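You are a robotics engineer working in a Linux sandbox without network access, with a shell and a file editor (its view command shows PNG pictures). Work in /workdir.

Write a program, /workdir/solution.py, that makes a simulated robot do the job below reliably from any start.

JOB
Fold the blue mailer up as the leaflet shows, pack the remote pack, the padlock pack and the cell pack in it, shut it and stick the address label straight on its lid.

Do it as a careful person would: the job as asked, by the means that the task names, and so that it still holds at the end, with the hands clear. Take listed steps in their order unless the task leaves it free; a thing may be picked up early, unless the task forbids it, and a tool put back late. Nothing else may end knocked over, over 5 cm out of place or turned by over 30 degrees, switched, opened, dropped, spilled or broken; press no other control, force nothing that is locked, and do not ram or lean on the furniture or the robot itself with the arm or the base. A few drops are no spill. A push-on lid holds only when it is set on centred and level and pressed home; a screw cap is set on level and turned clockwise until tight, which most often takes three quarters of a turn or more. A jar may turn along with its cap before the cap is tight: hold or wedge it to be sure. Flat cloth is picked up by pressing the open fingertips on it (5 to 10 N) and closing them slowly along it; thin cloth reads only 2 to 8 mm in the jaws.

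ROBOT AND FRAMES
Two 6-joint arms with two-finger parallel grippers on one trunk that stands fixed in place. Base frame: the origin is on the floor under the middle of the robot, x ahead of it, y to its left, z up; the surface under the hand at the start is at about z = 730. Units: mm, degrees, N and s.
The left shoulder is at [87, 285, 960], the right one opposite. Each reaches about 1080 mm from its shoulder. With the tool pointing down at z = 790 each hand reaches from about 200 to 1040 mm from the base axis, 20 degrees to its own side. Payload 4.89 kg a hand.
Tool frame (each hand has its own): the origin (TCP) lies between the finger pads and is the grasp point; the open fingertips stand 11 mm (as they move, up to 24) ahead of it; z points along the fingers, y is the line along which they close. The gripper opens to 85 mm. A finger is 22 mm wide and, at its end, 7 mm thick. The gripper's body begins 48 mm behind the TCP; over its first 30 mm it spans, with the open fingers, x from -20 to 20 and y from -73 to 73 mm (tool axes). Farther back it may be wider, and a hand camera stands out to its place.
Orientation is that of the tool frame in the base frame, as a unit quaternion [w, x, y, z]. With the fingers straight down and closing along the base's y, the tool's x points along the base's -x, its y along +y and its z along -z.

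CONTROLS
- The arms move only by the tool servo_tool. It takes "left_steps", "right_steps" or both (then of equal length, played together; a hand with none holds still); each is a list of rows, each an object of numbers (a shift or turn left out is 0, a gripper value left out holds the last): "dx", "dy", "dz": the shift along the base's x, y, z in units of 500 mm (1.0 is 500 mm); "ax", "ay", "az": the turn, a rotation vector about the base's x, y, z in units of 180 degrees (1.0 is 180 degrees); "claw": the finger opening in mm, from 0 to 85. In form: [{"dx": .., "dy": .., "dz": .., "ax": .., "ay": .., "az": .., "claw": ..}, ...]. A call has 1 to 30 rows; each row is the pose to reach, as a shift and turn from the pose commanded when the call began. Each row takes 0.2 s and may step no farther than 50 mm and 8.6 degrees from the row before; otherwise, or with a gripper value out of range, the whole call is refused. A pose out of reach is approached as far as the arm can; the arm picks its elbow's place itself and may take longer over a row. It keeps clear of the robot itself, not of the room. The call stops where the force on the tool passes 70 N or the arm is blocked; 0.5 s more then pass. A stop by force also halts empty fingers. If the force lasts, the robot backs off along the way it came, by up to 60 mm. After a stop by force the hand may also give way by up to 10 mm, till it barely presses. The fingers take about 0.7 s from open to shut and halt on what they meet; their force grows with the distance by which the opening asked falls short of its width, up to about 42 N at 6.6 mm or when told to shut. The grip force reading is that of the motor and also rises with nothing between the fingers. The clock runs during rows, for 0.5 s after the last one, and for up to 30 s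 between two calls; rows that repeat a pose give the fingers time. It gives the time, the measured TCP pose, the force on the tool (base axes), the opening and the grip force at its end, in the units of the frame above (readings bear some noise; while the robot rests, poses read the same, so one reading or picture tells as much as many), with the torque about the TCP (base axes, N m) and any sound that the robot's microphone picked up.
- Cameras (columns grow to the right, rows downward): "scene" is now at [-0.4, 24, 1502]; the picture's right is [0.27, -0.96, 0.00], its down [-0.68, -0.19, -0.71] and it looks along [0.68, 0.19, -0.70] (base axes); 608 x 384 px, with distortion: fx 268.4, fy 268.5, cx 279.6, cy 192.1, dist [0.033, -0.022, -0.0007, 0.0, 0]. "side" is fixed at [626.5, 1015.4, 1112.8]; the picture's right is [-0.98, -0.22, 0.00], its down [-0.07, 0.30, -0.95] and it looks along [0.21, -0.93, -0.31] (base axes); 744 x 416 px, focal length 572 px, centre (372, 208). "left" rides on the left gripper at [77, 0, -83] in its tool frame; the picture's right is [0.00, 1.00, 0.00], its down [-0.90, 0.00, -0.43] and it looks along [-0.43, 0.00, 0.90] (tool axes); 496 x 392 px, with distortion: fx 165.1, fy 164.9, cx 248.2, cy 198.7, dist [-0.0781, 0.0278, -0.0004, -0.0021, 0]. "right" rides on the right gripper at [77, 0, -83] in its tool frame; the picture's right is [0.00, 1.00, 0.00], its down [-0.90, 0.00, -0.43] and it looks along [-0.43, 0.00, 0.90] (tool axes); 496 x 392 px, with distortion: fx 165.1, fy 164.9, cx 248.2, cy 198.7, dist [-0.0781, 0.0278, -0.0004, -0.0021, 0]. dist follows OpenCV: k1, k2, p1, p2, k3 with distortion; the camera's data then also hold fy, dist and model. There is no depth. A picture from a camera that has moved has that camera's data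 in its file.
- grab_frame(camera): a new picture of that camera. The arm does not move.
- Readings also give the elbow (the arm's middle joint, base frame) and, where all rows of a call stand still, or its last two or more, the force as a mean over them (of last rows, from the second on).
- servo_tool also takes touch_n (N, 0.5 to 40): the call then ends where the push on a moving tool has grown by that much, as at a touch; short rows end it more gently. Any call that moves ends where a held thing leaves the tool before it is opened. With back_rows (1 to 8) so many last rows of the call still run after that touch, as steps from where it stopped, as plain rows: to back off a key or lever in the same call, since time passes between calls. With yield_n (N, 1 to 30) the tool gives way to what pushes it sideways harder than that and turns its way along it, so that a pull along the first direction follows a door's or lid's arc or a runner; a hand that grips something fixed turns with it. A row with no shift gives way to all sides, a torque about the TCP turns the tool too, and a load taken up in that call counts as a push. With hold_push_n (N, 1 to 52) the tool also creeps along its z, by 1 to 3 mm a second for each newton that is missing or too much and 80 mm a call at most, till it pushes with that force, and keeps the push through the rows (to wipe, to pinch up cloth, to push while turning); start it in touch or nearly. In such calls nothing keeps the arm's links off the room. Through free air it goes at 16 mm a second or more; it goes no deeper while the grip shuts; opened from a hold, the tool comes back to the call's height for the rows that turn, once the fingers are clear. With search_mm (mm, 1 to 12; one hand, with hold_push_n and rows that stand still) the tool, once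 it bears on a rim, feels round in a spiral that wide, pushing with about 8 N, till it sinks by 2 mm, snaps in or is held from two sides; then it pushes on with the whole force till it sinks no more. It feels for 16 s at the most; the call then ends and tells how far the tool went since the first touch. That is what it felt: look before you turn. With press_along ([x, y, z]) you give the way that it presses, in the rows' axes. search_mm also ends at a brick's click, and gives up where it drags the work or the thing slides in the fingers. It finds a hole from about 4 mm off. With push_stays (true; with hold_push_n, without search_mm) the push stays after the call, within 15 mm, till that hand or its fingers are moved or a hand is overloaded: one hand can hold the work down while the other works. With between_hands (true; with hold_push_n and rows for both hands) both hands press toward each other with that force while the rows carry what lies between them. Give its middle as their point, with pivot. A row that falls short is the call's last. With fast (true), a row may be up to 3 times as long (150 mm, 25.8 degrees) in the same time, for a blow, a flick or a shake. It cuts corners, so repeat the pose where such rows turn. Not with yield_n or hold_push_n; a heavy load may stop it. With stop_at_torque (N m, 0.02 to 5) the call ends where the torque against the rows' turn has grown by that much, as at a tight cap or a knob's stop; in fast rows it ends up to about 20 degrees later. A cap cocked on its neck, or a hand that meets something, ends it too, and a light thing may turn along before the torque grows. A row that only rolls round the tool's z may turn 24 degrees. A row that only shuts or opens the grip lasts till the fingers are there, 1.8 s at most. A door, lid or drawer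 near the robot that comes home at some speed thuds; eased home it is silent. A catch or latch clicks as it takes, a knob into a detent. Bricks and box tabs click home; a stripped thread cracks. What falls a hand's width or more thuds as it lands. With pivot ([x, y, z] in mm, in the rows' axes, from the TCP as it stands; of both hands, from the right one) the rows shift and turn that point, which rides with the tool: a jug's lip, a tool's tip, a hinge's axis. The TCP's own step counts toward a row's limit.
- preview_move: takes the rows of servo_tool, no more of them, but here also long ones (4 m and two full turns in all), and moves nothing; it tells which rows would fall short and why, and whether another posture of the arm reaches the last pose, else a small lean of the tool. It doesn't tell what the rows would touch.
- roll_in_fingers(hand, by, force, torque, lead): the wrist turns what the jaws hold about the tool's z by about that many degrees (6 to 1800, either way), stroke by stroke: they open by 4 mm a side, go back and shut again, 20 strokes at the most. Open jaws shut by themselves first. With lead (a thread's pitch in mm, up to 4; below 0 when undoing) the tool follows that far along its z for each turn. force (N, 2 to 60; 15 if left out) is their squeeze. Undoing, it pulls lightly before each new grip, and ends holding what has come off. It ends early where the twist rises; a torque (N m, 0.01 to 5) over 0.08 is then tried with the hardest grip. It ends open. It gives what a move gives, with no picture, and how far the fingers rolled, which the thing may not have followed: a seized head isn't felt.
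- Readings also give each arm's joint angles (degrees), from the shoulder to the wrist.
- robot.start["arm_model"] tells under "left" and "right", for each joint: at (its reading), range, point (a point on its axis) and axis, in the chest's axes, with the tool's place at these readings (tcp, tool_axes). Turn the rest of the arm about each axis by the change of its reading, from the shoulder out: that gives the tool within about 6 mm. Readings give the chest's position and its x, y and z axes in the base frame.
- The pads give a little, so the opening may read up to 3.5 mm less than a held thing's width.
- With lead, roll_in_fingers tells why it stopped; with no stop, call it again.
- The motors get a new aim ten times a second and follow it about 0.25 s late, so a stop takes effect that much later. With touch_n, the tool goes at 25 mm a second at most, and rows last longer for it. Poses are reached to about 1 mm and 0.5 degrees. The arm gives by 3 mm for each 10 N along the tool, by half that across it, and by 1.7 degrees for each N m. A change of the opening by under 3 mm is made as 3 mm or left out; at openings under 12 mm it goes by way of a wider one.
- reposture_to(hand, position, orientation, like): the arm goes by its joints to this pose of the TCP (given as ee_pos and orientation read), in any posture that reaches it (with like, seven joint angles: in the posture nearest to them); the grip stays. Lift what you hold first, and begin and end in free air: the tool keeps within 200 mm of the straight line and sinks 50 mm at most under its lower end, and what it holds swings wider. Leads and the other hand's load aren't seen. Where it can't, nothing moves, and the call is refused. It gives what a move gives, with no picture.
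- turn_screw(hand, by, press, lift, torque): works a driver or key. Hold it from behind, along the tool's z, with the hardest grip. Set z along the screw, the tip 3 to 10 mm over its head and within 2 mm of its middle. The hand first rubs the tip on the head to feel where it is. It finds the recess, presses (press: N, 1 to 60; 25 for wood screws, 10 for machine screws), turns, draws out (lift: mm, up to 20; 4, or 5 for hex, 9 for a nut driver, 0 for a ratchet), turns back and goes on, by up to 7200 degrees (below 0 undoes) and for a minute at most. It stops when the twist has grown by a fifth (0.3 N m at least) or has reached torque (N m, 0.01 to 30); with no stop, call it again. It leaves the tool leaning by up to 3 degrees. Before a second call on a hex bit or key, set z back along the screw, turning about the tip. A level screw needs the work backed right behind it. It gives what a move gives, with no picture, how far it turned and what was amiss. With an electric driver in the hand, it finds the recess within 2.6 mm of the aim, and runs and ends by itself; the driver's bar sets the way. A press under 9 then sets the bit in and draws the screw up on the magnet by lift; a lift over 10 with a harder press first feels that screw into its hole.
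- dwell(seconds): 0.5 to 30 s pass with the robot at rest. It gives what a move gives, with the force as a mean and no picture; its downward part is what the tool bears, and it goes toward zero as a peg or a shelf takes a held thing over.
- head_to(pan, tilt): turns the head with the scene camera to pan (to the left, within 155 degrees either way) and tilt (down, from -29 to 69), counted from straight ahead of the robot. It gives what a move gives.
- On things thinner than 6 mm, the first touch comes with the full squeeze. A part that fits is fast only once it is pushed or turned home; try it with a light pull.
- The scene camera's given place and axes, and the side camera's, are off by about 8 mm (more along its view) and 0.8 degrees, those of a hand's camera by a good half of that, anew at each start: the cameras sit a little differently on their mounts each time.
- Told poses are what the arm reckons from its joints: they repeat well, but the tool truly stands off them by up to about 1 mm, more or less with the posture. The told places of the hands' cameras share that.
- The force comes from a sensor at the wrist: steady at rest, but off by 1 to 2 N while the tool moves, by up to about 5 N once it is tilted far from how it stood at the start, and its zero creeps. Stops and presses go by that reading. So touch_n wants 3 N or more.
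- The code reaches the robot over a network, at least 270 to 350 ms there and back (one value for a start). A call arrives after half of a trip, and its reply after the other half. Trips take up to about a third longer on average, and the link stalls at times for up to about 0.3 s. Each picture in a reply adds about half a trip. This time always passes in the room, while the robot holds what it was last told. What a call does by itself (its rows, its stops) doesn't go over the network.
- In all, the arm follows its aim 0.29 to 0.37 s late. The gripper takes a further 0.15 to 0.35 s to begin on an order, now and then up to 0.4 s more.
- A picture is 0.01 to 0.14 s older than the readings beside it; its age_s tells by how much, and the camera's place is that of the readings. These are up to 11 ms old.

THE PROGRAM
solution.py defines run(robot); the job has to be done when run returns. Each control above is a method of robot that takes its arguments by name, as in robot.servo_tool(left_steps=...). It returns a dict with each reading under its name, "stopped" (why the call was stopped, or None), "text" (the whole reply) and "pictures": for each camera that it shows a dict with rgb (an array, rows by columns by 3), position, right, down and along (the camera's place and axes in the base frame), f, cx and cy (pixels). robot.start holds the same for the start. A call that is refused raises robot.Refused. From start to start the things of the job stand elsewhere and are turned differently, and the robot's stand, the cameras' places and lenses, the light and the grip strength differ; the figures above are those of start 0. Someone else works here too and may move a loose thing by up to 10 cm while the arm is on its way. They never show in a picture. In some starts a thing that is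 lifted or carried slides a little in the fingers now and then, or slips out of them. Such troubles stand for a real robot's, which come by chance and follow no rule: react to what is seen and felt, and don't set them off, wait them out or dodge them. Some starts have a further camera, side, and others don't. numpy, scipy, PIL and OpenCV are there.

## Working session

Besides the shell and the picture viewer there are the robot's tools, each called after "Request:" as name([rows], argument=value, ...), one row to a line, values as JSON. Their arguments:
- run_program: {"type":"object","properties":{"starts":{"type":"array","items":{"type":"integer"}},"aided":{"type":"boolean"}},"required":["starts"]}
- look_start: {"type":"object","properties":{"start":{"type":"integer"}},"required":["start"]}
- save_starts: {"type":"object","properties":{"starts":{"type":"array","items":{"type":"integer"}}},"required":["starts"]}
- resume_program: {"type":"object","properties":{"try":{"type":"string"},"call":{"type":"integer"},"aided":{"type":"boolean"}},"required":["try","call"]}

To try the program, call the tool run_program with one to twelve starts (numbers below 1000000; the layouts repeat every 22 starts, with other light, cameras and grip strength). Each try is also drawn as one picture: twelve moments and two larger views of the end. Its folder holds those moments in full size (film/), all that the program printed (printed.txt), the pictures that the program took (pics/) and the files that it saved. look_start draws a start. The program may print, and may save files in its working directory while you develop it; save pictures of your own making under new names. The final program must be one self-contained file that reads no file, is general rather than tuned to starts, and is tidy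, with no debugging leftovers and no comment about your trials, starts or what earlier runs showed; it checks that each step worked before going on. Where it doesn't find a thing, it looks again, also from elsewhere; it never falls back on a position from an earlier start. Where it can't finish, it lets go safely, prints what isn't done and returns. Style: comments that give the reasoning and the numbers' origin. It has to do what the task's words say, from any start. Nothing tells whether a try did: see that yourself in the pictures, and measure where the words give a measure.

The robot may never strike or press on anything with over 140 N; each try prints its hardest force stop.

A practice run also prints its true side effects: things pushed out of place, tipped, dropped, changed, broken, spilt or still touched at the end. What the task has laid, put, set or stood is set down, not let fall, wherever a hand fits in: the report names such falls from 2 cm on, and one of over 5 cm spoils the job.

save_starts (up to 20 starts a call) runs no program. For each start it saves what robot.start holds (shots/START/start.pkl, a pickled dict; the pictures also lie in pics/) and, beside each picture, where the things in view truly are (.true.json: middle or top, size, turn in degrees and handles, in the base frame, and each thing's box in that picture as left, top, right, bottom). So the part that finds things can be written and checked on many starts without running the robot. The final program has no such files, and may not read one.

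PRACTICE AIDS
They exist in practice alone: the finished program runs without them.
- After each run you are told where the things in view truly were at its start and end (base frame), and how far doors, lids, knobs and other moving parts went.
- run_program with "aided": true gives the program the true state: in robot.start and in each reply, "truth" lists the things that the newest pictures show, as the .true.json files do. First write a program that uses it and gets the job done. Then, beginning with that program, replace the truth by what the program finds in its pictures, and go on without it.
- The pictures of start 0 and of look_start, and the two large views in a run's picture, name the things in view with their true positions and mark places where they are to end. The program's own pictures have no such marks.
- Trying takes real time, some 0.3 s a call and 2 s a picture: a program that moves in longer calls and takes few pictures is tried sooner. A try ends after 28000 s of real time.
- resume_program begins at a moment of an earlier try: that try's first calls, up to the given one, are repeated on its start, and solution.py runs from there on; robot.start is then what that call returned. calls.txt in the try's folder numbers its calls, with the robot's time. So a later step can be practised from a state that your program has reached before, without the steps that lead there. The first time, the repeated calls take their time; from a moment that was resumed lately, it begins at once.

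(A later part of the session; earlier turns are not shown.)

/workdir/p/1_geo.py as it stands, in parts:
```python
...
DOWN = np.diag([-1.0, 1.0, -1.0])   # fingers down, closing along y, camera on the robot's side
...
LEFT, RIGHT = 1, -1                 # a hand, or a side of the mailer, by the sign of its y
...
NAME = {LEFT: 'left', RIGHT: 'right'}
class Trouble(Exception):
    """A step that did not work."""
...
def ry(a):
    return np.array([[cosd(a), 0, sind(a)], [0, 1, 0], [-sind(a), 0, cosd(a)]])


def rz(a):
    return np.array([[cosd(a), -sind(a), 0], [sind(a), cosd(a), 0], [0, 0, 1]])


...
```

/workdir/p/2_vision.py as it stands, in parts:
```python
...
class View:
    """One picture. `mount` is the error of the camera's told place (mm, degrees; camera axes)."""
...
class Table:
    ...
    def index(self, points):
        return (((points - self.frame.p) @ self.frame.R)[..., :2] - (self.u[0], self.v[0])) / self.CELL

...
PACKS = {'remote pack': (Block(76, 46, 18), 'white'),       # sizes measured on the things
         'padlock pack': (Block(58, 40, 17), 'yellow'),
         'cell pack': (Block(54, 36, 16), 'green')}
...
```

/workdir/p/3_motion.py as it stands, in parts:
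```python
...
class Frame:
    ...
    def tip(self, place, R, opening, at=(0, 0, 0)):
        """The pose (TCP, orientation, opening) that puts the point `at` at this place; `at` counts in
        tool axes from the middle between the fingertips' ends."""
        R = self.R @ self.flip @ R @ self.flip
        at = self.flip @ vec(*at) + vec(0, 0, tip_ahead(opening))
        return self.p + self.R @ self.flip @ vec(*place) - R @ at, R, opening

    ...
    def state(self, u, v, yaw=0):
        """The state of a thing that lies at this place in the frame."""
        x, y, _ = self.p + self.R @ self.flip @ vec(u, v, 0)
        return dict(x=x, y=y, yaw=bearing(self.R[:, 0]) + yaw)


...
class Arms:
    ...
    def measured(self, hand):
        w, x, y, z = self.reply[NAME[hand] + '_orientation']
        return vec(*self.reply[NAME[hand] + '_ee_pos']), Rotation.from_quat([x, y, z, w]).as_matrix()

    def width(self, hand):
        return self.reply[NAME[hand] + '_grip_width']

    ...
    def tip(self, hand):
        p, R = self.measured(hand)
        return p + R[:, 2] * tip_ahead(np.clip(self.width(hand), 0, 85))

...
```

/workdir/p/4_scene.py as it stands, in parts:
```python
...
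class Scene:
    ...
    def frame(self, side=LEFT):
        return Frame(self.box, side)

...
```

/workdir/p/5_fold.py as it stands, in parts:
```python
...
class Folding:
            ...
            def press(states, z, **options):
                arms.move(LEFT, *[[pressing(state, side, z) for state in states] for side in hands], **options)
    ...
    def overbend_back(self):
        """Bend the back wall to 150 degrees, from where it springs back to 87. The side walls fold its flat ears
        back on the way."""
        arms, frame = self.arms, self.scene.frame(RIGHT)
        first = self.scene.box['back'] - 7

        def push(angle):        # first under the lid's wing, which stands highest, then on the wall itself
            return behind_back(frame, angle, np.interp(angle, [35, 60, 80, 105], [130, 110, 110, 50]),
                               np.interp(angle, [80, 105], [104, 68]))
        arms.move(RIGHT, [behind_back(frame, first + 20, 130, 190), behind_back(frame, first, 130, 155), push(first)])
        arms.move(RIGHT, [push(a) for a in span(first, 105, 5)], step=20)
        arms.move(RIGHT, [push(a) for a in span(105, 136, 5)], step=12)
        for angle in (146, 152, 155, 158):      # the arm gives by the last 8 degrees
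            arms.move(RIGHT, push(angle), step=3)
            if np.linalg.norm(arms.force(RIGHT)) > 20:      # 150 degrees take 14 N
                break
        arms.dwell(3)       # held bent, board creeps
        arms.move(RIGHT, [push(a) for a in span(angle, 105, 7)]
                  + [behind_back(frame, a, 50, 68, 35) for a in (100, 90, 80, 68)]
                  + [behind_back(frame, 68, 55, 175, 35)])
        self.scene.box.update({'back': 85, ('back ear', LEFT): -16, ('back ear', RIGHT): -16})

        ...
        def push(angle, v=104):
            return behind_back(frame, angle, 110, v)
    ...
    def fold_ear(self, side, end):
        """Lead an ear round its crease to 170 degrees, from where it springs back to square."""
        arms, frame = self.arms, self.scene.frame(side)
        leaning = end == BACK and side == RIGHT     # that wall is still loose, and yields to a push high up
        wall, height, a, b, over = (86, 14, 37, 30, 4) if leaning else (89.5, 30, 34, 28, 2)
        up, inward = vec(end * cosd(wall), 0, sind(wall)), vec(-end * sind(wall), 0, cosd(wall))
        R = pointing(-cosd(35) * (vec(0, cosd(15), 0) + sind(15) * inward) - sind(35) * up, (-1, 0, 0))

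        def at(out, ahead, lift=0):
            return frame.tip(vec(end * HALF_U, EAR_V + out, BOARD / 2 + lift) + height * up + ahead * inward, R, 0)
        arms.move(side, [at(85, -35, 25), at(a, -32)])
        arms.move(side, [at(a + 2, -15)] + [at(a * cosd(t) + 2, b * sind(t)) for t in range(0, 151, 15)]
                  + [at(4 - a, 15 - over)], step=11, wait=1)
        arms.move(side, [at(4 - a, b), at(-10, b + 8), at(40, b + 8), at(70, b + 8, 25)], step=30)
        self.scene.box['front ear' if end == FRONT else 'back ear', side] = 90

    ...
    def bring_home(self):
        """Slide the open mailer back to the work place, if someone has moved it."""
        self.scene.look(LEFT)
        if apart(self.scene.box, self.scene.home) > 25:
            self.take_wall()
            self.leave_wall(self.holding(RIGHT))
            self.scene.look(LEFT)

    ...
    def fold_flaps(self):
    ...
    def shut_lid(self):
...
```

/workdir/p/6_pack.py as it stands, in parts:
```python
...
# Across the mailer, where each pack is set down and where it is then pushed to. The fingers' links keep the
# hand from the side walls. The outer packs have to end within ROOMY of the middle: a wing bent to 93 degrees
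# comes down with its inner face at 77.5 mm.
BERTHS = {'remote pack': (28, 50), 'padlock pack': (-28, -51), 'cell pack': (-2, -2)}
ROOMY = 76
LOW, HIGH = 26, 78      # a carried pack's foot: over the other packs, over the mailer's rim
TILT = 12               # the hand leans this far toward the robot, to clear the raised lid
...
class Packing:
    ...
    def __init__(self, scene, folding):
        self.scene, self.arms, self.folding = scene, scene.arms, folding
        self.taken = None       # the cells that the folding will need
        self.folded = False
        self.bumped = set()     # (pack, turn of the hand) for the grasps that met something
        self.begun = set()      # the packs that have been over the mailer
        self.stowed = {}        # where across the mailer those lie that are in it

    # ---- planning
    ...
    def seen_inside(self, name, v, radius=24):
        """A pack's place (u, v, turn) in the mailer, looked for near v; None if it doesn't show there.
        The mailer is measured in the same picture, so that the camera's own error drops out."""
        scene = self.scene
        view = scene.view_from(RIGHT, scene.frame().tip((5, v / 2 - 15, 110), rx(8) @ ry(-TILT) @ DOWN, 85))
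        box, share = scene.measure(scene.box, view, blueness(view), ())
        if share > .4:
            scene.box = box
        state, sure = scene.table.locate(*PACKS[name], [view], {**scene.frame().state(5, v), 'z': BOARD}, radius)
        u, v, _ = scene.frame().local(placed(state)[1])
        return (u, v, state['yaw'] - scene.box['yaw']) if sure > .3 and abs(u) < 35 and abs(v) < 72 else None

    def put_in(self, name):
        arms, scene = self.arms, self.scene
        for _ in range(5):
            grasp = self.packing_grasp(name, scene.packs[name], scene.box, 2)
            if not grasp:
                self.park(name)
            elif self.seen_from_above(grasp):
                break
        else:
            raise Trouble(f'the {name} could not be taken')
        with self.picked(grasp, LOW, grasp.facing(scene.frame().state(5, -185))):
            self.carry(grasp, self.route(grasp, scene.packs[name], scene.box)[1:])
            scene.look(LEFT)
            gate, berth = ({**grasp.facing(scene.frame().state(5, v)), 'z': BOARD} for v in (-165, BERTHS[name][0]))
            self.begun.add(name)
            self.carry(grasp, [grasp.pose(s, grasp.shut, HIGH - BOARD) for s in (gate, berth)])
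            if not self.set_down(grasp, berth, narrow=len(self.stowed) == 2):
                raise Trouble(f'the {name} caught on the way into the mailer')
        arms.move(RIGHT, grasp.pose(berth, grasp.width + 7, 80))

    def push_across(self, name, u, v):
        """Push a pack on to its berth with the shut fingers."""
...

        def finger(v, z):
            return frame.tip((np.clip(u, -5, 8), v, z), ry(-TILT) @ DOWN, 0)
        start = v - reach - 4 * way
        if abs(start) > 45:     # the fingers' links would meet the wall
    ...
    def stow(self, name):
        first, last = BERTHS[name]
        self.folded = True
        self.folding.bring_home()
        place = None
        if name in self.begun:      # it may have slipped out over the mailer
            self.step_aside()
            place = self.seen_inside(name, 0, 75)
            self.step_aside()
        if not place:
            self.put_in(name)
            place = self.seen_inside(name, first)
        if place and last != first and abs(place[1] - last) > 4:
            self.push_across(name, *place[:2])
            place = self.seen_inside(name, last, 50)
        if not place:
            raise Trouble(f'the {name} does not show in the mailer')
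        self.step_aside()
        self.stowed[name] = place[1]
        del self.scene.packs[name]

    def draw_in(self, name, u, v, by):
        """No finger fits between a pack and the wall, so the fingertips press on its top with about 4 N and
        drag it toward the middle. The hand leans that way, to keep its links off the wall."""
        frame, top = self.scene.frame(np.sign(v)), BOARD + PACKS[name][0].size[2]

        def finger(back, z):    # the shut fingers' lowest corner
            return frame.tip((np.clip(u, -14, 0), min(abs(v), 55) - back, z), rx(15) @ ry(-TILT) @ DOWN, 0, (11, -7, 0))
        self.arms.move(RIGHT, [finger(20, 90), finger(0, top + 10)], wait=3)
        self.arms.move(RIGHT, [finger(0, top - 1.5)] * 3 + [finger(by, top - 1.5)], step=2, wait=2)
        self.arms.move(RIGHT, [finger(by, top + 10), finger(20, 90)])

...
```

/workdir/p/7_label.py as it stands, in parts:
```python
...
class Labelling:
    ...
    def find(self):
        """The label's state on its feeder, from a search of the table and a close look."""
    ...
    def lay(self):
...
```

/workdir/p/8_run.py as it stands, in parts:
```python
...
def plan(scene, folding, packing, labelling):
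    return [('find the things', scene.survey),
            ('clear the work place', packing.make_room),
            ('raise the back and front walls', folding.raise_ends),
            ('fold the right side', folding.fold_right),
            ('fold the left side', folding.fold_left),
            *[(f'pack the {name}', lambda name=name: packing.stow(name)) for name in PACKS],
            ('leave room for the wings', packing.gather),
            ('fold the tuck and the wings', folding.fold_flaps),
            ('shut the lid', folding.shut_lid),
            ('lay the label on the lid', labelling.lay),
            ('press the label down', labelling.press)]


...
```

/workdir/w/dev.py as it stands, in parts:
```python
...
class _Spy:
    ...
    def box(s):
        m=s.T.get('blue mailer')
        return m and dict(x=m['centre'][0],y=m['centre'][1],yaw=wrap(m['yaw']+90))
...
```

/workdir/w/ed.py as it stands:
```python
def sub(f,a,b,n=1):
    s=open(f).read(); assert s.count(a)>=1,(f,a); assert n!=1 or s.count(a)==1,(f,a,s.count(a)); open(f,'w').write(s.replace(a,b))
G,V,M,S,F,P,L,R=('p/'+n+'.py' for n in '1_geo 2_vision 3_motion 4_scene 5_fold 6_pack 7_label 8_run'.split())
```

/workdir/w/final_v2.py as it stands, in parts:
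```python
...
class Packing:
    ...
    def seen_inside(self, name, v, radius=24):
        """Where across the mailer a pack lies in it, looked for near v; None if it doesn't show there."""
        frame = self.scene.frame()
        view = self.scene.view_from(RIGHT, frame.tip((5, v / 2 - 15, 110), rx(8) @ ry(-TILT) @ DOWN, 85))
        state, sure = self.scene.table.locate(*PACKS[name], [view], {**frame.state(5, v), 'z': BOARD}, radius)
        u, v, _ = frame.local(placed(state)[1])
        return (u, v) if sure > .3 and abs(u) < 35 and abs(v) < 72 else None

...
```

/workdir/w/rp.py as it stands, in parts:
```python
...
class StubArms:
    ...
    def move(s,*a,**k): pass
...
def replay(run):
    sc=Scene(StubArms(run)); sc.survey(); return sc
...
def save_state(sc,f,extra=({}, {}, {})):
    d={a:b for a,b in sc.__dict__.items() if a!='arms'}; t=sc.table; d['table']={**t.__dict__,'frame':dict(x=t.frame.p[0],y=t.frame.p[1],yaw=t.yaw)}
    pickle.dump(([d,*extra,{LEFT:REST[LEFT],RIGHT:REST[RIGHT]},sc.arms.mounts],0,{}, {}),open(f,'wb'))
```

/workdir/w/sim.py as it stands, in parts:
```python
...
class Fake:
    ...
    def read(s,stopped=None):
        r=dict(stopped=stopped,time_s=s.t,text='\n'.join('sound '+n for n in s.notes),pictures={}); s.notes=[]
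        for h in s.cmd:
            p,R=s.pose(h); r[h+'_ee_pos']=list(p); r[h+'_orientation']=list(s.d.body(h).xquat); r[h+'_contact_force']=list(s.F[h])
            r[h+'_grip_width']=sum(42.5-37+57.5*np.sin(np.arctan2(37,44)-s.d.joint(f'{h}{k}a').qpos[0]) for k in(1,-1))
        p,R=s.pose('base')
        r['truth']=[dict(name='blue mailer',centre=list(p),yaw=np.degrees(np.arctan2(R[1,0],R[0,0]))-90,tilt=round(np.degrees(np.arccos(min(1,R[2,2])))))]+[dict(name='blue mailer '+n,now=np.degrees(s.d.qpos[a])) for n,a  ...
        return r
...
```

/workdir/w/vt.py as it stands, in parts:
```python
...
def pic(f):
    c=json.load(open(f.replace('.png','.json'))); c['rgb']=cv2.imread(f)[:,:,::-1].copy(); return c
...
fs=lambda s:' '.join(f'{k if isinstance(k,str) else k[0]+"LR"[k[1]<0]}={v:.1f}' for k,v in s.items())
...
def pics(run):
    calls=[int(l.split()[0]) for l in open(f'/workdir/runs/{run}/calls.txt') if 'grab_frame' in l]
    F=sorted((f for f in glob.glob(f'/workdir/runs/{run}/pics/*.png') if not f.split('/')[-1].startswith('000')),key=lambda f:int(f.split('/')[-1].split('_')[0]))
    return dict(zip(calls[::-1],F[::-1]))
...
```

```bash
cd /workdir && cat > /tmp/e.py <<'E'
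exec(open('w/ed.py').read())
s=open(P).read(); i=s.index("\n    def draw_in("); open(P,'w').write(s[:i])
sub(P,'''# hand from the side walls. The outer packs have to end within ROOMY of the middle: a wing bent to 93 degrees
# comes down with its inner face at 77.5 mm.
''','''# hand from the side walls. The outer packs end within 74 mm of the middle, as the wings come down at 77.5.
''')
sub(P,"ROOMY = 76\n","")
sub(P,"        self.stowed = {}        # where across the mailer those lie that are in it\n","")
sub(P,"narrow=len(self.stowed) == 2","narrow=len(scene.packs) == 1")
sub(P,"        self.stowed[name] = place[1]\n","")
sub(P,"A pack's place (u, v, turn) in the mailer","A pack's place (u, v) in the mailer")
sub(P,"(u, v, state['yaw'] - scene.box['yaw']) if","(u, v) if")
sub(P,"*place[:2]","*place")
sub(P,'''        def finger(v, z):
            return frame.tip((np.clip(u, -5, 8), v, z), ry(-TILT) @ DOWN, 0)
''','''        def finger(v, z):       # leaning, its tapered back meets the pack 4 degrees askew; the turn makes that good
            return frame.tip((np.clip(u, -5, 8), v, z), rz(4 * way) @ ry(-TILT) @ DOWN, 0)
''')
sub(R,"            ('leave room for the wings', packing.gather),\n","")
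E
python /tmp/e.py; sed -n '/def seen_inside/,$p' p/6_pack.py; grep -n grab runs/054_start120/calls.txt | sed -n '/^2[7-9]/p'
python - <<'E'
exec(open('w/rp.py').read())
sc=replay('054_start120')
sc.home=sc.table.frame.state(max(75,690-sc.table.edge),215-sc.table.frame.p[1])
sc.box={**sc.home,'front':89.5,'back':89.5,'lid':0}
for s in (LEFT,RIGHT): sc.box.update({('outer',s):90,('strip',s):88,('inner',s):92,('front ear',s):90,('back ear',s):90})
P=pics('054_start120')
for nm,n in zip(PACKS,(284,310,336)):
    v=View('right',pic(P[n]),sc.arms.mounts['right']); st,sure=sc.table.find(*PACKS[nm],[v]); print(nm,fs(st),sure); sc.packs[nm]=st
save_state(sc,'w/s120b.pk',({'done':{LEFT,RIGHT}},{'folded':True,'taken':np.zeros_like(sc.table.tall)},{}))
E
```

```text
    def seen_inside(self, name, v, radius=24):
        """A pack's place (u, v) in the mailer, looked for near v; None if it doesn't show there.
        The mailer is measured in the same picture, so that the camera's own error drops out."""
        scene = self.scene
        view = scene.view_from(RIGHT, scene.frame().tip((5, v / 2 - 15, 110), rx(8) @ ry(-TILT) @ DOWN, 85))
        box, share = scene.measure(scene.box, view, blueness(view), ())
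        if share > .4:
            scene.box = box
        state, sure = scene.table.locate(*PACKS[name], [view], {**scene.frame().state(5, v), 'z': BOARD}, radius)
        u, v, _ = scene.frame().local(placed(state)[1])
        return (u, v) if sure > .3 and abs(u) < 35 and abs(v) < 72 else None

    def put_in(self, name):
        arms, scene = self.arms, self.scene
        for _ in range(5):
            grasp = self.packing_grasp(name, scene.packs[name], scene.box, 2)
            if not grasp:
                self.park(name)
            elif self.seen_from_above(grasp):
                break
        else:
            raise Trouble(f'the {name} could not be taken')
        with self.picked(grasp, LOW, grasp.facing(scene.frame().state(5, -185))):
            self.carry(grasp, self.route(grasp, scene.packs[name], scene.box)[1:])
            scene.look(LEFT)
            gate, berth = ({**grasp.facing(scene.frame().state(5, v)), 'z': BOARD} for v in (-165, BERTHS[name][0]))
            self.begun.add(name)
            self.carry(grasp, [grasp.pose(s, grasp.shut, HIGH - BOARD) for s in (gate, berth)])
            if not self.set_down(grasp, berth, narrow=len(scene.packs) == 1):
                raise Trouble(f'the {name} caught on the way into the mailer')
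        arms.move(RIGHT, grasp.pose(berth, grasp.width + 7, 80))

    def push_across(self, name, u, v):
        """Push a pack on to its berth with the shut fingers."""
        arms, frame, goal = self.arms, self.scene.frame(), BERTHS[name][1]
        way = np.sign(goal - v)
        reach = way * (PACKS[name][0].size[1] / 2 + 11)     # a finger is 11 mm thick at the height of a pack's top

        def finger(v, z):       # leaning, its tapered back meets the pack 4 degrees askew; the turn makes that good
            return frame.tip((np.clip(u, -5, 8), v, z), rz(4 * way) @ ry(-TILT) @ DOWN, 0)
        start = v - reach - 4 * way
        if abs(start) > 45:     # the fingers' links would meet the wall
            return
        arms.move(RIGHT, [finger(start, 90), finger(start, 40)], wait=3)
        arms.move(RIGHT, finger(start, 10), step=10)
        arms.move(RIGHT, finger(goal - reach, 10), step=5, wait=1)
        arms.move(RIGHT, [finger(goal - 1.3 * reach, 10), finger(goal - 1.3 * reach, 90)])

    def step_aside(self):
        self.arms.move(RIGHT, self.scene.frame().tip((5, -170, 130), ry(-TILT) @ DOWN, 85))

    def stow(self, name):
        first, last = BERTHS[name]
        self.folded = True
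        self.folding.bring_home()
        place = None
        if name in self.begun:      # it may have slipped out over the mailer
            self.step_aside()
            place = self.seen_inside(name, 0, 75)
            self.step_aside()
        if not place:
            self.put_in(name)
            place = self.seen_inside(name, first)
        if place and last != first and abs(place[1] - last) > 4:
            self.push_across(name, *place)
            place = self.seen_inside(name, last, 50)
        if not place:
            raise Trouble(f'the {name} does not show in the mailer')
        self.step_aside()
        del self.scene.packs[name]
279:279 503.9 s grab_frame
281:281 505.9 s grab_frame
284:284 509.7 s grab_frame
291:291 523.1 s grab_frame
298:298 538.9 s grab_frame
remote pack x=627.2 y=-141.5 z=0.0 yaw=0.1 1.0
padlock pack x=618.6 y=-53.0 z=0.0 yaw=0.1 0.7966101694915254
cell pack x=617.3 y=-206.8 z=0.0 yaw=-0.4 0.9649122807017544
```

```bash
cd /workdir && cat > w/x.py <<'E'

def CUSTOM(scene,folding,packing,labelling):
    arms=scene.arms
    arms.aim={h:(*arms.measured(h),float(np.clip(arms.width(h),0,85))) for h in NAME}
    for name in PACKS: packing.stow(name)
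    folding.fold_flaps(); folding.shut_lid(); labelling.lay(); labelling.press()
CALL=279
FINE=('pad','rem','cell')
E
w/build dev "RESUME=('/workdir/w/s120b.pk',9);$(cat w/x.py)"
```

```text
(no output)
```

Request:
resume_program(try="054_start120", call=279, aided=true)

```text
start 120: the program ran to its end; ended at 635 s after 70 calls; force stops 0; side effects: none; picture: runs/058_start120/film.png
truly, at the start (base frame, mm): blue mailer middle [697.0, 234.0, 731.0], turned -107.0 degrees; remote pack middle [682.0, -34.0, 739.0], turned 48.0 degrees; blue mailer inside top [701.0, 233.0, 733.0], turned -107.0 degrees; padlock pack middle [900.0, 20.0, 738.0], turned 167.0 degrees; cell pack middle [1001.0, -31.0, 738.0], turned 122.0 degrees; address label middle [835.0, 485.0, 806.0], turned -87.0 degrees; blue mailer left front ear middle [651.0, 365.0, 731.0], turned to -0.0 degrees (shut 90.0, open 0.0); green lead middle [727.0, -120.0, 734.0]; blue mailer front wall middle [618.0, 258.0, 731.0], turned to -0.0 degrees (shut 90.0, open 0.0); blue mailer right inner wall middle [642.0, 49.0, 731.0], turned to -0.0 degrees (shut 90.0, open 0.0); blue mailer left outer wall middle [733.0, 354.0, 731.0], turned to -0.0 degrees (shut 90.0, open 0.0); blue mailer left wall top middle [742.0, 388.0, 731.0], turned to -0.0 degrees (shut 90.0, open 0.0); black lead middle [727.0, -225.0, 734.0]; blue mailer right wall top middle [651.0, 81.0, 731.0], turned to -0.0 degrees (shut 90.0, open 0.0); blue mailer left inner wall middle [752.0, 420.0, 731.0], turned to -0.0 degrees (shut 90.0, open 0.0); green plug middle [828.0, -94.0, 737.0], turned -90.0 degrees
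truly, at the end (base frame, mm): blue mailer middle [687.0, 223.0, 731.0], turned -90.0 degrees; remote pack middle [693.0, 266.0, 742.0], turned 90.0 degrees; blue mailer inside top [691.0, 223.0, 733.0], turned -90.0 degrees; padlock pack middle [693.0, 172.0, 741.0], turned 90.0 degrees; cell pack middle [692.0, 36.0, 738.0], turned 90.0 degrees; address label middle [835.0, 485.0, 806.0], turned -87.0 degrees; blue mailer right outer wall middle [686.0, 129.0, 763.0], turned to 89.6 degrees (shut 90.0, open 0.0); blue mailer right wall top middle [686.0, 132.0, 795.0], turned to 87.5 degrees (shut 90.0, open 0.0); blue mailer right inner wall middle [686.0, 136.0, 764.0], turned to 91.8 degrees (shut 90.0, open 0.0); blue mailer right back ear middle [715.0, 132.0, 762.0], turned to 89.4 degrees (shut 90.0, open 0.0); blue mailer right front ear middle [657.0, 133.0, 762.0], turned to 89.4 degrees (shut 90.0, open 0.0); blue mailer right lid wing middle [739.0, 117.0, 844.0], turned to 1.4 degrees (shut 90.0, open 0.0); green lead middle [727.0, -120.0, 734.0]; blue mailer left lid wing middle [741.0, 327.0, 844.0], turned to -1.4 degrees (shut 90.0, open 0.0); blue mailer left wall top middle [687.0, 313.0, 794.0], turned to 91.2 degrees (shut 90.0, open 0.0); green plug middle [828.0, -94.0, 737.0], turned -90.0 degrees
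truly, parts that move: blue mailer left front ear turns from 90 (shut) to 0 (open) degrees: -0 at the start, -0 to 172 on the way, 89.4 at the end; blue mailer front wall turns from 90 (shut) to 0 (open) degrees: -0 at the start, -0 to 95.2 on the way, 89.3 at the end; blue mailer right inner wall turns from 90 (shut) to 0 (open) degrees: -0 at the start, -0 to 109.7 on the way, 91.8 at the end; blue mailer left outer wall turns from 90 (shut) to 0 (open) degrees: -0 at the start, -0 to 90.4 on the way, 89.6 at the end; blue mailer left wall top turns from 90 (shut) to 0 (open) degrees: -0 at the start, -0 to 98.8 on the way, 91.2 at the end; blue mailer right wall top turns from 90 (shut) to 0 (open) degrees: -0 at the start, -0 to 99.1 on the way, 87.5 at the end; blue mailer left inner wall turns from 90 (shut) to 0 (open) degrees: -0 at the start, -0 to 105.6 on the way, 88.1 at the end; blue mailer left back ear turns from 90 (shut) to 0 (open) degrees: 0 at the start, -13.1 to 172 on the way, 89.4 at the end
The mailer is folded, packed, shut and labelled.
```

```bash
cd /workdir && grep -E "set_down|push_across|look#|see#|EXC|shut_lid" runs/058_start120/log.txt | cut -c1-190 | head -60; tail -3 runs/058_start120/log.txt
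```

```text
  look#281 0.83 err(1.0,-1.2,0.3)
  see#284 rem 0.93 err(0.3,0.5,0.3)
  see#284 rem 0.93 err(0.3,0.5,0.3)
  look#291 0.80 err(0.5,-1.1,0.3)
#293 set_down6 R(5,28,10)w46 STOP:in row 20 : the force on the tool changed by as much as was asked rem(6,28,12,0,0)
#294 set_down9 R(5,28,11)w53 rem(5,29,12,0,0)
#295 set_down10 R(5,28,40)w53
  look#298 0.62 err(1.2,0.7,-0.2)
  see#298 rem 0.77 err(-0.9,-0.3,-0.1)
#299 push_across11 R(4,-12,40)w0
#300 push_across12 R(4,-12,11)w0
#301 push_across13 R(3,16,10)w0 M(0,9,1,0,0) rem(6,52,12,0,0)
#302 push_across14 R(4,6,90)w0
  look#304 0.61 err(0.5,0.1,-0.4)
  see#304 rem 0.75 err(-0.6,-0.3,-0.1)
  look#307 0.81 err(0.5,-1.4,-0.1)
  see#310 pad 0.81 err(-0.8,1.0,-0.2)
  see#310 pad 0.81 err(-0.8,1.0,-0.2)
  look#317 0.81 err(0.8,-1.5,-0.1)
#319 set_down6 R(5,-28,9)w40 pad(5,-27,11,0,0)
#320 set_down9 R(4,-28,9)w47 rem(4,43,12,0,0) pad(5,-29,11,0,0)
#321 set_down10 R(5,-28,39)w48
  look#324 0.56 err(1.1,0.1,-0.2)
  see#324 pad 0.68 err(2.2,0.3,-2.1)
#325 push_across11 R(8,6,40)w0
#326 push_across12 R(8,6,10)w0
#327 push_across13 R(8,-20,10)w0 rem(5,42,12,0,0) pad(6,-52,11,0,0)
#328 push_across14 R(8,-11,90)w0
  look#330 0.57 err(0.1,0.6,-0.1)
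  see#330 pad 0.77 err(1.3,0.1,1.2)
  look#333 0.78 err(0.7,-1.0,-0.0)
  see#336 cel 0.98 err(-0.2,0.1,-0.4)
  see#336 cel 0.98 err(-0.2,0.1,-0.4)
  look#343 0.82 err(0.6,-1.0,0.2)
#345 set_down6 R(6,-3,23)w36 STOP:in row 18 : the force on the tool changed by as much as was asked M(-1,2,1,0,0) rem(6,45,12,0,0) cell(5,-2,24,0,0)
#347 set_down6 R(4,-185,7)w36 STOP:in row 4 : the force on the tool changed by as much as was asked cell(4,-185,8,0,0)
#348 set_down9 R(4,-185,7)w43
#349 set_down10 R(4,-185,37)w43
EXC Trouble('the cell pack caught on the way into the mailer') @ put_in:1652 < stow:1684 < CUSTOM:1994
#349 set_down10 R(4,-185,37)w43
EXC Trouble('the cell pack caught on the way into the mailer') @ put_in:1652 < stow:1684 < CUSTOM:1994
== end call 349 t=634
```

```bash
cd /workdir && cat > /tmp/e.py <<'E'
exec(open('w/ed.py').read())
s=open(P).read(); i=s.index("    def push_across("); open(P,'w').write(s[:i]+'''    def push_across(self, name, place):
        """Push a pack on to its berth with the shut fingers. The light mailer slides along by up to half of the
        way, so it takes a look after each push. Returns the place where the pack was last seen."""
        arms, goal = self.arms, BERTHS[name][1]
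        way = np.sign(goal)
        reach = way * (PACKS[name][0].size[1] / 2 + 12.5)   # a finger's thickness at the height of a pack's top

        def finger(v, z):       # leaning, its tapered back meets the pack 4 degrees askew; the turn makes that good
            return self.scene.frame().tip((np.clip(place[0], -5, 8), v, z), rz(4 * way) @ ry(-TILT) @ DOWN, 0)
        for _ in range(5):
            if not place or way * (goal - place[1]) < 2:
                break
            start = place[1] - reach - 4 * way
            if abs(start) > 45:     # the fingers' links would meet the wall
                break
            arms.move(RIGHT, [finger(start, 90), finger(start, 40)], wait=3)
            arms.move(RIGHT, finger(start, 10), step=10)
            arms.move(RIGHT, finger(goal - reach, 10), step=5, wait=1)
            arms.move(RIGHT, [finger(goal - 1.3 * reach, 10), finger(goal - 1.3 * reach, 90)])
            place = self.seen_inside(name, goal, 50)
        return place

    def step_aside(self):
        self.arms.move(RIGHT, self.scene.frame().tip((5, -170, 130), ry(-TILT) @ DOWN, 85))

    def stow(self, name):
        first, last = BERTHS[name]
        self.folded = True
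        self.folding.bring_home()
        place = None
        if name in self.begun:      # it may have slipped out over the mailer, or caught on an earlier pack
            self.step_aside()
            place = self.seen_inside(name, 0, 75)
            for other in BERTHS:
                if not place and other not in self.scene.packs:
                    self.push_across(other, self.seen_inside(other, BERTHS[other][1]))
            self.step_aside()
        if not place:
            self.put_in(name)
            place = self.seen_inside(name, first)
        if last != first:
            place = self.push_across(name, place)
        if not place:
            raise Trouble(f'the {name} does not show in the mailer')
        self.step_aside()
        del self.scene.packs[name]
''')
sub(P,"(-28, -51), 'cell pack': (-2, -2)}","(-28, -53), 'cell pack': (-2, -2)}")
E
python /tmp/e.py; w/build dev "RESUME=('/workdir/w/s120b.pk',9);$(cat w/x.py)"
```

```text
(no output)
```

Request:
resume_program(try="054_start120", call=279, aided=true)

```text
start 120: the program ran to its end; ended at 898 s after 189 calls; force stops 0; side effects: none; picture: runs/059_start120/film.png
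truly, at the start (base frame, mm): blue mailer middle [697.0, 234.0, 731.0], turned -107.0 degrees; remote pack middle [682.0, -34.0, 739.0], turned 48.0 degrees; blue mailer inside top [701.0, 233.0, 733.0], turned -107.0 degrees; padlock pack middle [900.0, 20.0, 738.0], turned 167.0 degrees; cell pack middle [1001.0, -31.0, 738.0], turned 122.0 degrees; address label middle [835.0, 485.0, 806.0], turned -87.0 degrees; blue mailer left front ear middle [651.0, 365.0, 731.0], turned to -0.0 degrees (shut 90.0, open 0.0); green lead middle [727.0, -120.0, 734.0]; blue mailer front wall middle [618.0, 258.0, 731.0], turned to -0.0 degrees (shut 90.0, open 0.0); blue mailer right inner wall middle [642.0, 49.0, 731.0], turned to -0.0 degrees (shut 90.0, open 0.0); blue mailer left outer wall middle [733.0, 354.0, 731.0], turned to -0.0 degrees (shut 90.0, open 0.0); blue mailer left wall top middle [742.0, 388.0, 731.0], turned to -0.0 degrees (shut 90.0, open 0.0); black lead middle [727.0, -225.0, 734.0]; blue mailer right wall top middle [651.0, 81.0, 731.0], turned to -0.0 degrees (shut 90.0, open 0.0); blue mailer left inner wall middle [752.0, 420.0, 731.0], turned to -0.0 degrees (shut 90.0, open 0.0); green plug middle [828.0, -94.0, 737.0], turned -90.0 degrees
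truly, at the end (base frame, mm): blue mailer middle [683.0, 223.0, 731.0], turned -90.0 degrees; remote pack middle [688.0, 274.0, 742.0], turned 91.0 degrees; padlock pack middle [690.0, 171.0, 741.0], turned 90.0 degrees; cell pack middle [688.0, 220.0, 741.0], turned 91.0 degrees; address label middle [683.0, 225.0, 794.0], turned -93.0 degrees; blue mailer lid middle [684.0, 223.0, 792.0], turned to 91.5 degrees (shut 90.0, open 0.0); blue mailer right wall top middle [684.0, 133.0, 795.0], turned to 87.1 degrees (shut 90.0, open 0.0); blue mailer tuck flap middle [635.0, 223.0, 762.0], turned to 88.1 degrees (shut 90.0, open 0.0); blue mailer front wall middle [632.0, 223.0, 763.0], turned to 89.3 degrees (shut 90.0, open 0.0); blue mailer left wall top middle [683.0, 313.0, 794.0], turned to 91.2 degrees (shut 90.0, open 0.0); blue mailer right lid wing middle [686.0, 142.0, 769.0], turned to 92.2 degrees (shut 90.0, open 0.0); blue mailer back wall middle [734.0, 224.0, 763.0], turned to 91.1 degrees (shut 90.0, open 0.0); blue mailer right inner wall middle [684.0, 137.0, 764.0], turned to 92.3 degrees (shut 90.0, open 0.0); blue mailer right outer wall middle [684.0, 130.0, 763.0], turned to 89.6 degrees (shut 90.0, open 0.0); blue mailer left lid wing middle [684.0, 304.0, 769.0], turned to 92.7 degrees (shut 90.0, open 0.0); blue mailer left inner wall middle [683.0, 309.0, 764.0], turned to 88.2 degrees (shut 90.0, open 0.0)
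truly, parts that move: blue mailer left front ear turns from 90 (shut) to 0 (open) degrees: -0 at the start, -0 to -0 on the way, -0 at the end; blue mailer front wall turns from 90 (shut) to 0 (open) degrees: -0 at the start, -0 to 90 on the way, 89.3 at the end; blue mailer right inner wall turns from 90 (shut) to 0 (open) degrees: -0 at the start, -0 to 92.6 on the way, 92.3 at the end; blue mailer left outer wall turns from 90 (shut) to 0 (open) degrees: -0 at the start, -0 to 89.6 on the way, 89.6 at the end; blue mailer left wall top turns from 90 (shut) to 0 (open) degrees: -0 at the start, -0 to 91.2 on the way, 91.2 at the end; blue mailer right wall top turns from 90 (shut) to 0 (open) degrees: -0 at the start, -0 to 87.9 on the way, 87.1 at the end; blue mailer left inner wall turns from 90 (shut) to 0 (open) degrees: -0 at the start, -0 to 88.2 on the way, 88.2 at the end; blue mailer right lid wing turns from 90 (shut) to 0 (open) degrees: 1.4 at the start, 1.4 to 159.8 on the way, 92.2 at the end
The label lies 6 mm from the middle of the lid, turned by -4 degrees.
The mailer is folded, packed, shut and labelled.
```

```bash
cd /workdir && grep -E "set_down|push_across|EXC|shut_lid" runs/059_start120/log.txt | cut -c1-190 | head -60; tail -3 runs/059_start120/log.txt
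```

```text
#293 set_down6 R(5,28,9)w46 STOP:in row 20 : the force on the tool changed by as much as was asked rem(6,28,12,0,0)
#294 set_down9 R(5,28,11)w53 rem(5,29,12,0,0)
#295 set_down10 R(5,28,39)w53
#299 push_across15 R(4,-14,40)w0
#300 push_across16 R(4,-14,10)w0
#301 push_across17 R(3,14,10)w0 M(-1,5,1,0,0) rem(5,50,12,0,0)
#302 push_across18 R(4,4,90)w0
#305 push_across15 R(3,6,40)w0 M(-1,0,1,0,0)
#306 push_across16 R(3,6,10)w0
#307 push_across17 R(2,14,10)w0 M(0,2,1,0,0) rem(4,50,12,0,0)
#308 push_across18 R(3,4,89)w0
#325 set_down6 R(5,-28,9)w40 STOP:in row 20 : the force on the tool changed by as much as was asked Lbe=89 pad(4,-28,11,0,0)
#326 set_down9 R(5,-28,10)w48 rem(4,49,12,0,0) pad(4,-29,11,0,0)
#327 set_down10 R(4,-28,39)w48
#331 push_across15 R(7,8,40)w0
#332 push_across16 R(8,8,10)w0
#333 push_across17 R(8,-20,10)w0 rem(5,48,12,0,0) pad(5,-52,11,0,0)
#334 push_across18 R(7,-11,89)w0
#337 push_across15 R(6,-13,40)w0
#338 push_across16 R(6,-13,10)w0
#339 push_across17 R(7,-20,10)w0 pad(5,-53,11,-1,0)
#340 push_across18 R(6,-11,90)w0
#357 set_down6 R(4,-2,16)w36 STOP:in row 18 : the force on the tool changed by as much as was asked M(-1,2,1,0,0) cell(4,-2,18,0,0)
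#358 set_down9 R(4,-2,16)w39 rem(5,53,12,0,0) pad(5,-50,11,-1,0) cell(4,-2,11,0,0)
#359 set_down10 R(5,-2,39)w39
#412 shut_lid13 L(-47,0,63)w60 tuck=88 lid=91 rem(-1,50,12,0,0) cell(-1,-4,11,1,0)
#413 shut_lid15 L(-47,0,126)w60
  look#468 0.89 err(1.1,0.7,0.6)
  see#468 add 0.70 err(-2.0,0.8,0.0)
== end call 468 t=897
```

```bash
cd /workdir; cat p/7_label.py; awk '/shut_lid15/,0' runs/059_start120/log.txt | cut -c1-170
```

```text
# ---------------------------------------------------------------- labelling

DEPTH = 10      # how far the label's near edge goes in between the fingers
CORNER = 36     # how far left of its middle they hold it: it peels only from an end, and a finger is 22 mm wide
PITCH = 35      # their slope while they hold it; any flatter and their links would meet the lid
TOP = WALL + BOARD      # the shut lid's upper face


class Sloping:
    """The label in the hand, in a sloping plane through this point; its state counts within that plane."""

    def __init__(self, R, p):
        self.R, self.p = R, p

    def faces(self, state):
        return [(face, self.R @ R, self.p + self.R @ (p - (0, 0, TABLE))) for face, R, p in LABEL.faces(state)]


class Labelling:
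    """The leaflet's step 8: the label goes in the middle of the lid, its long side across."""

    def __init__(self, scene):
        self.scene, self.arms = scene, scene.arms
        self.begun = False

    @staticmethod
    def grip(frame, u, z, opening=0):
        return frame.tip((u, CORNER, z), ry(PITCH - 90) @ ACROSS, opening)

    def find(self):
        """The label's state on its feeder, from a search of the table and a close look."""
        scene = self.scene
        for place in ((780, 450, 260), (720, 540, 280), (800, 330, 300)):
            view = scene.view_from(LEFT, ROOM.tip(place, ry(-15) @ DOWN, 85))
            state, sure = scene.table.find(LABEL, 'white', [view], FEEDER)
            for _ in range(3 * (sure > .4)):
                view = scene.view_from(LEFT, Frame(state).tip((-30, 0, 64), ry(-20) @ DOWN, 85))
                before, (state, sure) = state, scene.table.locate(LABEL, 'white', [view], state, 100)
                if sure < .5:
                    break
                if apart(state, before) < 20:
                    return state
        raise Trouble('the address label was not found')

    def take(self):
        """Pinch a corner of the edge that overhangs the feeder, and peel the label off upward."""
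        arms, frame, u = self.arms, Frame(self.find()), DEPTH - LABEL.size[0] / 2
        arms.move(LEFT, [self.grip(frame, *p, 30) for p in ((-70, 54), (-55, 16), (-40, 4))])
        arms.move(LEFT, self.grip(frame, u, .5, 30), step=10, wait=3)
        unloaded = arms.force(LEFT)[2]
        arms.move(LEFT, self.grip(frame, u, .5), wait=5)
        arms.move(LEFT, self.grip(frame, u, 9), step=4, wait=3, loaded=True)
        if arms.force(LEFT)[2] < unloaded - 5:      # half of the feeder's weight is about 11 N
            arms.move(LEFT, self.grip(frame, u, .5), step=3, wait=1)
            raise Trouble('the label clings to its feeder')
        arms.move(LEFT, self.grip(frame, u, 54), step=6, loaded=True)

    def hold_over(self, frame, u, z):
        """Hold the label over the lid and measure with the right camera how it sits in the fingers. Returns the
        function that gives the hand's poses, corrected for that."""
        scene, slope = self.scene, frame.R @ ry(PITCH)

        def middle(u, z):
            return frame.p + frame.R @ (u, 0, z) + slope[:, 0] * (LABEL.size[0] / 2 - DEPTH)
        self.arms.move(LEFT, [self.grip(frame, u, z + 30), self.grip(frame, u, z)], step=20, wait=1, loaded=True)
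        shape = Sloping(slope, middle(u, z))
        for place in ((55, -10, TOP + 90), (40, 15, TOP + 80)):
            view = scene.view_from(RIGHT, scene.frame(RIGHT).tip(place, rx(-20) @ ACROSS, 85))
            shade = shade_of('white', view, scene.table)
            shade = cv2.morphologyEx(shade, cv2.MORPH_CLOSE, disc(7))       # fills in the print
            seat, share = max((fit(shape, dict(x=0, y=y, yaw=yaw), [view], [shade], dict(x=10, y=15, yaw=15),
                                   reaches=(12, 8, 5, 3, 2, 2), dim=0) for y in (0, -12, 12) for yaw in (0, -15, 15)),
                              key=lambda t: t[1])
            if share > .45:
                break
        else:
            raise Trouble('the label does not show in the left hand')
        undo = slope @ rz(-seat['yaw']) @ slope.T

        def corrected(u, z, opening=0):
            p, R, _ = self.grip(frame, u, z, opening)
            return middle(u, z) + undo @ (p - middle(u, z) - slope @ (seat['x'], seat['y'], 0)), undo @ R, opening
        return corrected

    def on_lid(self):
        """How the label lies on the lid (u, v, turn), or None if it isn't there."""
        scene = self.scene
        view = scene.look(RIGHT, station=in_front)
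        frame = scene.frame()
        state, sure = scene.table.locate(LABEL, 'white', [view], {**frame.state(0, 0), 'z': TOP}, 40)
        return (*frame.local(placed(state)[1])[:2], wrap(state['yaw'] - scene.box['yaw'], 180)) if sure > .5 else None

    def transfer(self, push):
        """Set the label's far edge on the lid, pin it there with the right hand, and draw the left hand off it;
        it clings to the open fingers. They shut again at once, in case it has come along."""
        arms, frame, free = self.arms, self.scene.frame(), LABEL.size[0] - DEPTH
        arms.move(RIGHT, standby(self.scene.frame(RIGHT)))
        # The fingers' ends when the far edge touches; the lid's middle is 2 mm behind the bottom's.
        u, z = 2 + LABEL.size[0] / 2 - free * cosd(PITCH), TOP + free * sind(PITCH)
        grip = self.hold_over(frame, u, z + 15)

        def pin(v, z):      # nearly in line with the left fingers, so that their pull doesn't turn the label
            return frame.tip((18, CORNER + v, TOP + z), rx(25) @ ry(10) @ rz(90) @ DOWN, 0, (-11, 0, 0))
        arms.move(RIGHT, pin(-90, 70))
        arms.move(LEFT, grip(u, z + 15), wait=1, loaded=True)
        arms.move(LEFT, grip(u, z), step=5, wait=1, loaded=True)
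        # Going lower swings the label down about its far edge, and leaves room for the lower finger to open.
        u, z = u - 3, TOP + 12
        arms.move(LEFT, grip(u, z), step=3, wait=1)
        arms.move(RIGHT, [pin(-10, 25), pin(-10, 6)], wait=2)
        arms.move(RIGHT, pin(-10, 6), wait=5, hold_push_n=push, push_stays=True)
        arms.move(LEFT, grip(u, z, 13), wait=4)
        arms.move(LEFT, [grip(u - back, z, 13) for back in (8, 16, 40)], step=4)
        arms.move(LEFT, grip(u - 40, z), wait=3)
        arms.move(LEFT, [grip(u - 46, z + 50), (*standby(frame)[:2], 0)])
        arms.lift_off(RIGHT, pin(-10, 40))

    def lay(self):
        self.arms.move(LEFT, REST[LEFT])
        if self.begun and self.on_lid():
            return
        self.take()
        self.begun = True
        self.scene.look(RIGHT, station=in_front)
        for push in (8, 12, 12):    # the label clings with about as much as a 4 N pin holds
            self.transfer(push)
            if self.on_lid():
                return
        raise Trouble('the label does not lie on the lid')

    def press(self):
        """Dab the label down in its middle and toward its corners, with a press that the lid bears."""
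        arms, lying = self.arms, self.on_lid()
        if not lying:
            raise Trouble('the label does not lie on the lid')
        frame = Frame(self.scene.frame().state(*lying))
        for u, v in ((0, 0), (10, -32), (-10, -32), (-10, 32), (10, 32)):
            def dab(z):
                return frame.tip((u, v, TOP + z), ry(-5) @ rx(10) @ DOWN, 0)
            arms.move(RIGHT, dab(20), wait=3)
            arms.move(RIGHT, dab(5), step=8)
            arms.move(RIGHT, dab(5), wait=6, hold_push_n=7)
            arms.lift_off(RIGHT, dab(20))
        u, v, turn = self.on_lid() or lying
        print(f'The label lies {np.hypot(u - 2, v):.0f} mm from the middle of the lid, turned by {turn:.0f} degrees.')
#413 shut_lid15 L(-47,0,126)w60
#414 view_from1 L(-56,185,206)w85
  look#415 0.93 err(1.4,-1.4,0.7) lid=92/91
  look#415b 0.93 err(1.4,-1.4,0.7) lid=92/91
#416 lay1 L(-61,260,261)w85 M(-1,1,1,-1,0)
#417 view_from1 L(98,228,261)w85
#419 view_from1 L(122,262,140)w85
  see#420 add 1.00 err(-1.4,0.7,0.0)
#421 take3 L(111,298,80)w30 FL(-1,-5,3)
#422 take4 L(138,298,77)w30 FL(0,-4,2)
#423 take6 L(138,298,79)w3 FL(-2,-4,5) lab(156,264,79,3,8)
#424 take7 L(139,299,86)w2 FL(1,-5,5) lab(156,264,83,3,19)
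#425 take11 L(138,298,130)w0 FL(0,-5,2) lab(151,263,118,-2,36)
#426 view_from1 FL(0,-5,3) R(-10,-10,145)w85
  look#427 0.86 err(1.2,0.5,0.4)
#428 transfer4 FL(0,-5,3) R(-56,-185,205)w85
#429 hold_over7 L(-4,36,100)w0 FL(0,-5,3) lab(7,-1,87,-4,36)
#430 view_from1 FL(0,-5,3) R(55,10,155)w85
#432 transfer11 FL(0,-5,3) R(18,-64,131)w0
#433 transfer12 L(-7,39,102)w0 FL(0,-5,2) lab(4,3,89,-3,36)
#434 transfer13 L(-7,39,87)w0 FL(0,-5,2) lab(6,2,78,1,35)
#435 transfer16 L(-10,39,81)w1 FL(-1,-5,6) lab(5,3,75,1,25)
#436 transfer17 FL(-1,-4,3) R(19,16,73)w0 FR(1,-2,12)
#437 transfer18 FL(-1,-4,4) R(19,16,73)w0 FR(2,1,9)
#438 transfer19 L(-10,39,79)w13 FL(1,-4,2) FR(2,-3,7) rem(4,51,12,0,0) lab(1,0,76,-5,10)
#439 transfer20 L(-50,39,79)w13 FL(1,-5,3) FR(1,-3,7) lab(-1,1,68,-3,2)
#440 transfer21 L(-50,39,79)w0 FL(1,-5,3) FR(1,-3,7)
#441 transfer22 L(-51,178,196)w0 FR(1,-3,7)
#442 transfer23 R(16,16,95)w0 rem(4,51,12,1,0) pad(4,-53,11,0,0) cell(3,-4,11,1,0) lab(-2,2,65,-3,0)
#443 view_from1 R(-10,-10,145)w85
  look#444 0.87 err(0.7,1.1,-0.4)
  see#444 add 0.92 err(-0.3,0.1,-0.1)
#445 view_from1 R(-10,-9,145)w85 M(-1,-1,1,0,0)
  look#446 0.89 err(0.7,0.9,-0.4)
  see#446 add 0.83 err(-0.4,-0.1,0.0)
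#447 press9 R(-2,2,86)w0
#448 press10 R(-2,2,70)w0
#449 press11 R(-1,4,65)w0 FR(0,-2,8) lab(-1,2,64,-4,3)
#450 press12 R(-3,2,82)w0
#451 press9 R(6,-30,86)w0
#452 press10 R(6,-30,70)w0
#453 press11 R(7,-29,65)w0 FR(-1,-1,6) cell(4,-4,11,0,0)
#454 press12 R(6,-31,82)w0
#455 press9 R(-14,-29,86)w0
#456 press10 R(-14,-29,71)w0
#457 press11 R(-13,-27,65)w0 FR(-1,-1,6) pad(6,-52,11,-1,0)
#458 press12 R(-14,-28,82)w0
#459 press9 R(-10,35,85)w0
#460 press10 R(-10,35,71)w0
#461 press11 R(-9,36,65)w0 FR(-1,-1,7)
#462 press12 R(-10,35,82)w0
#463 press9 R(10,33,85)w0
#464 press10 R(10,33,70)w0
#465 press11 R(11,34,66)w0 FR(-1,-1,7) cell(4,-3,11,0,0)
#466 press12 R(10,34,82)w0
#467 view_from1 R(-10,-11,145)w85
  look#468 0.89 err(1.1,0.7,0.6)
  see#468 add 0.70 err(-2.0,0.8,0.0)
== end call 468 t=897
```

```bash
cd /workdir && w/build && cp solution.py w/final_v3.py && awk 'length>120' solution.py | head; grep -c "" solution.py; grep -n "CHEAT\|RESUME\|truth\|open(\|ROOMY\|stowed" solution.py
```

```text
1883
```

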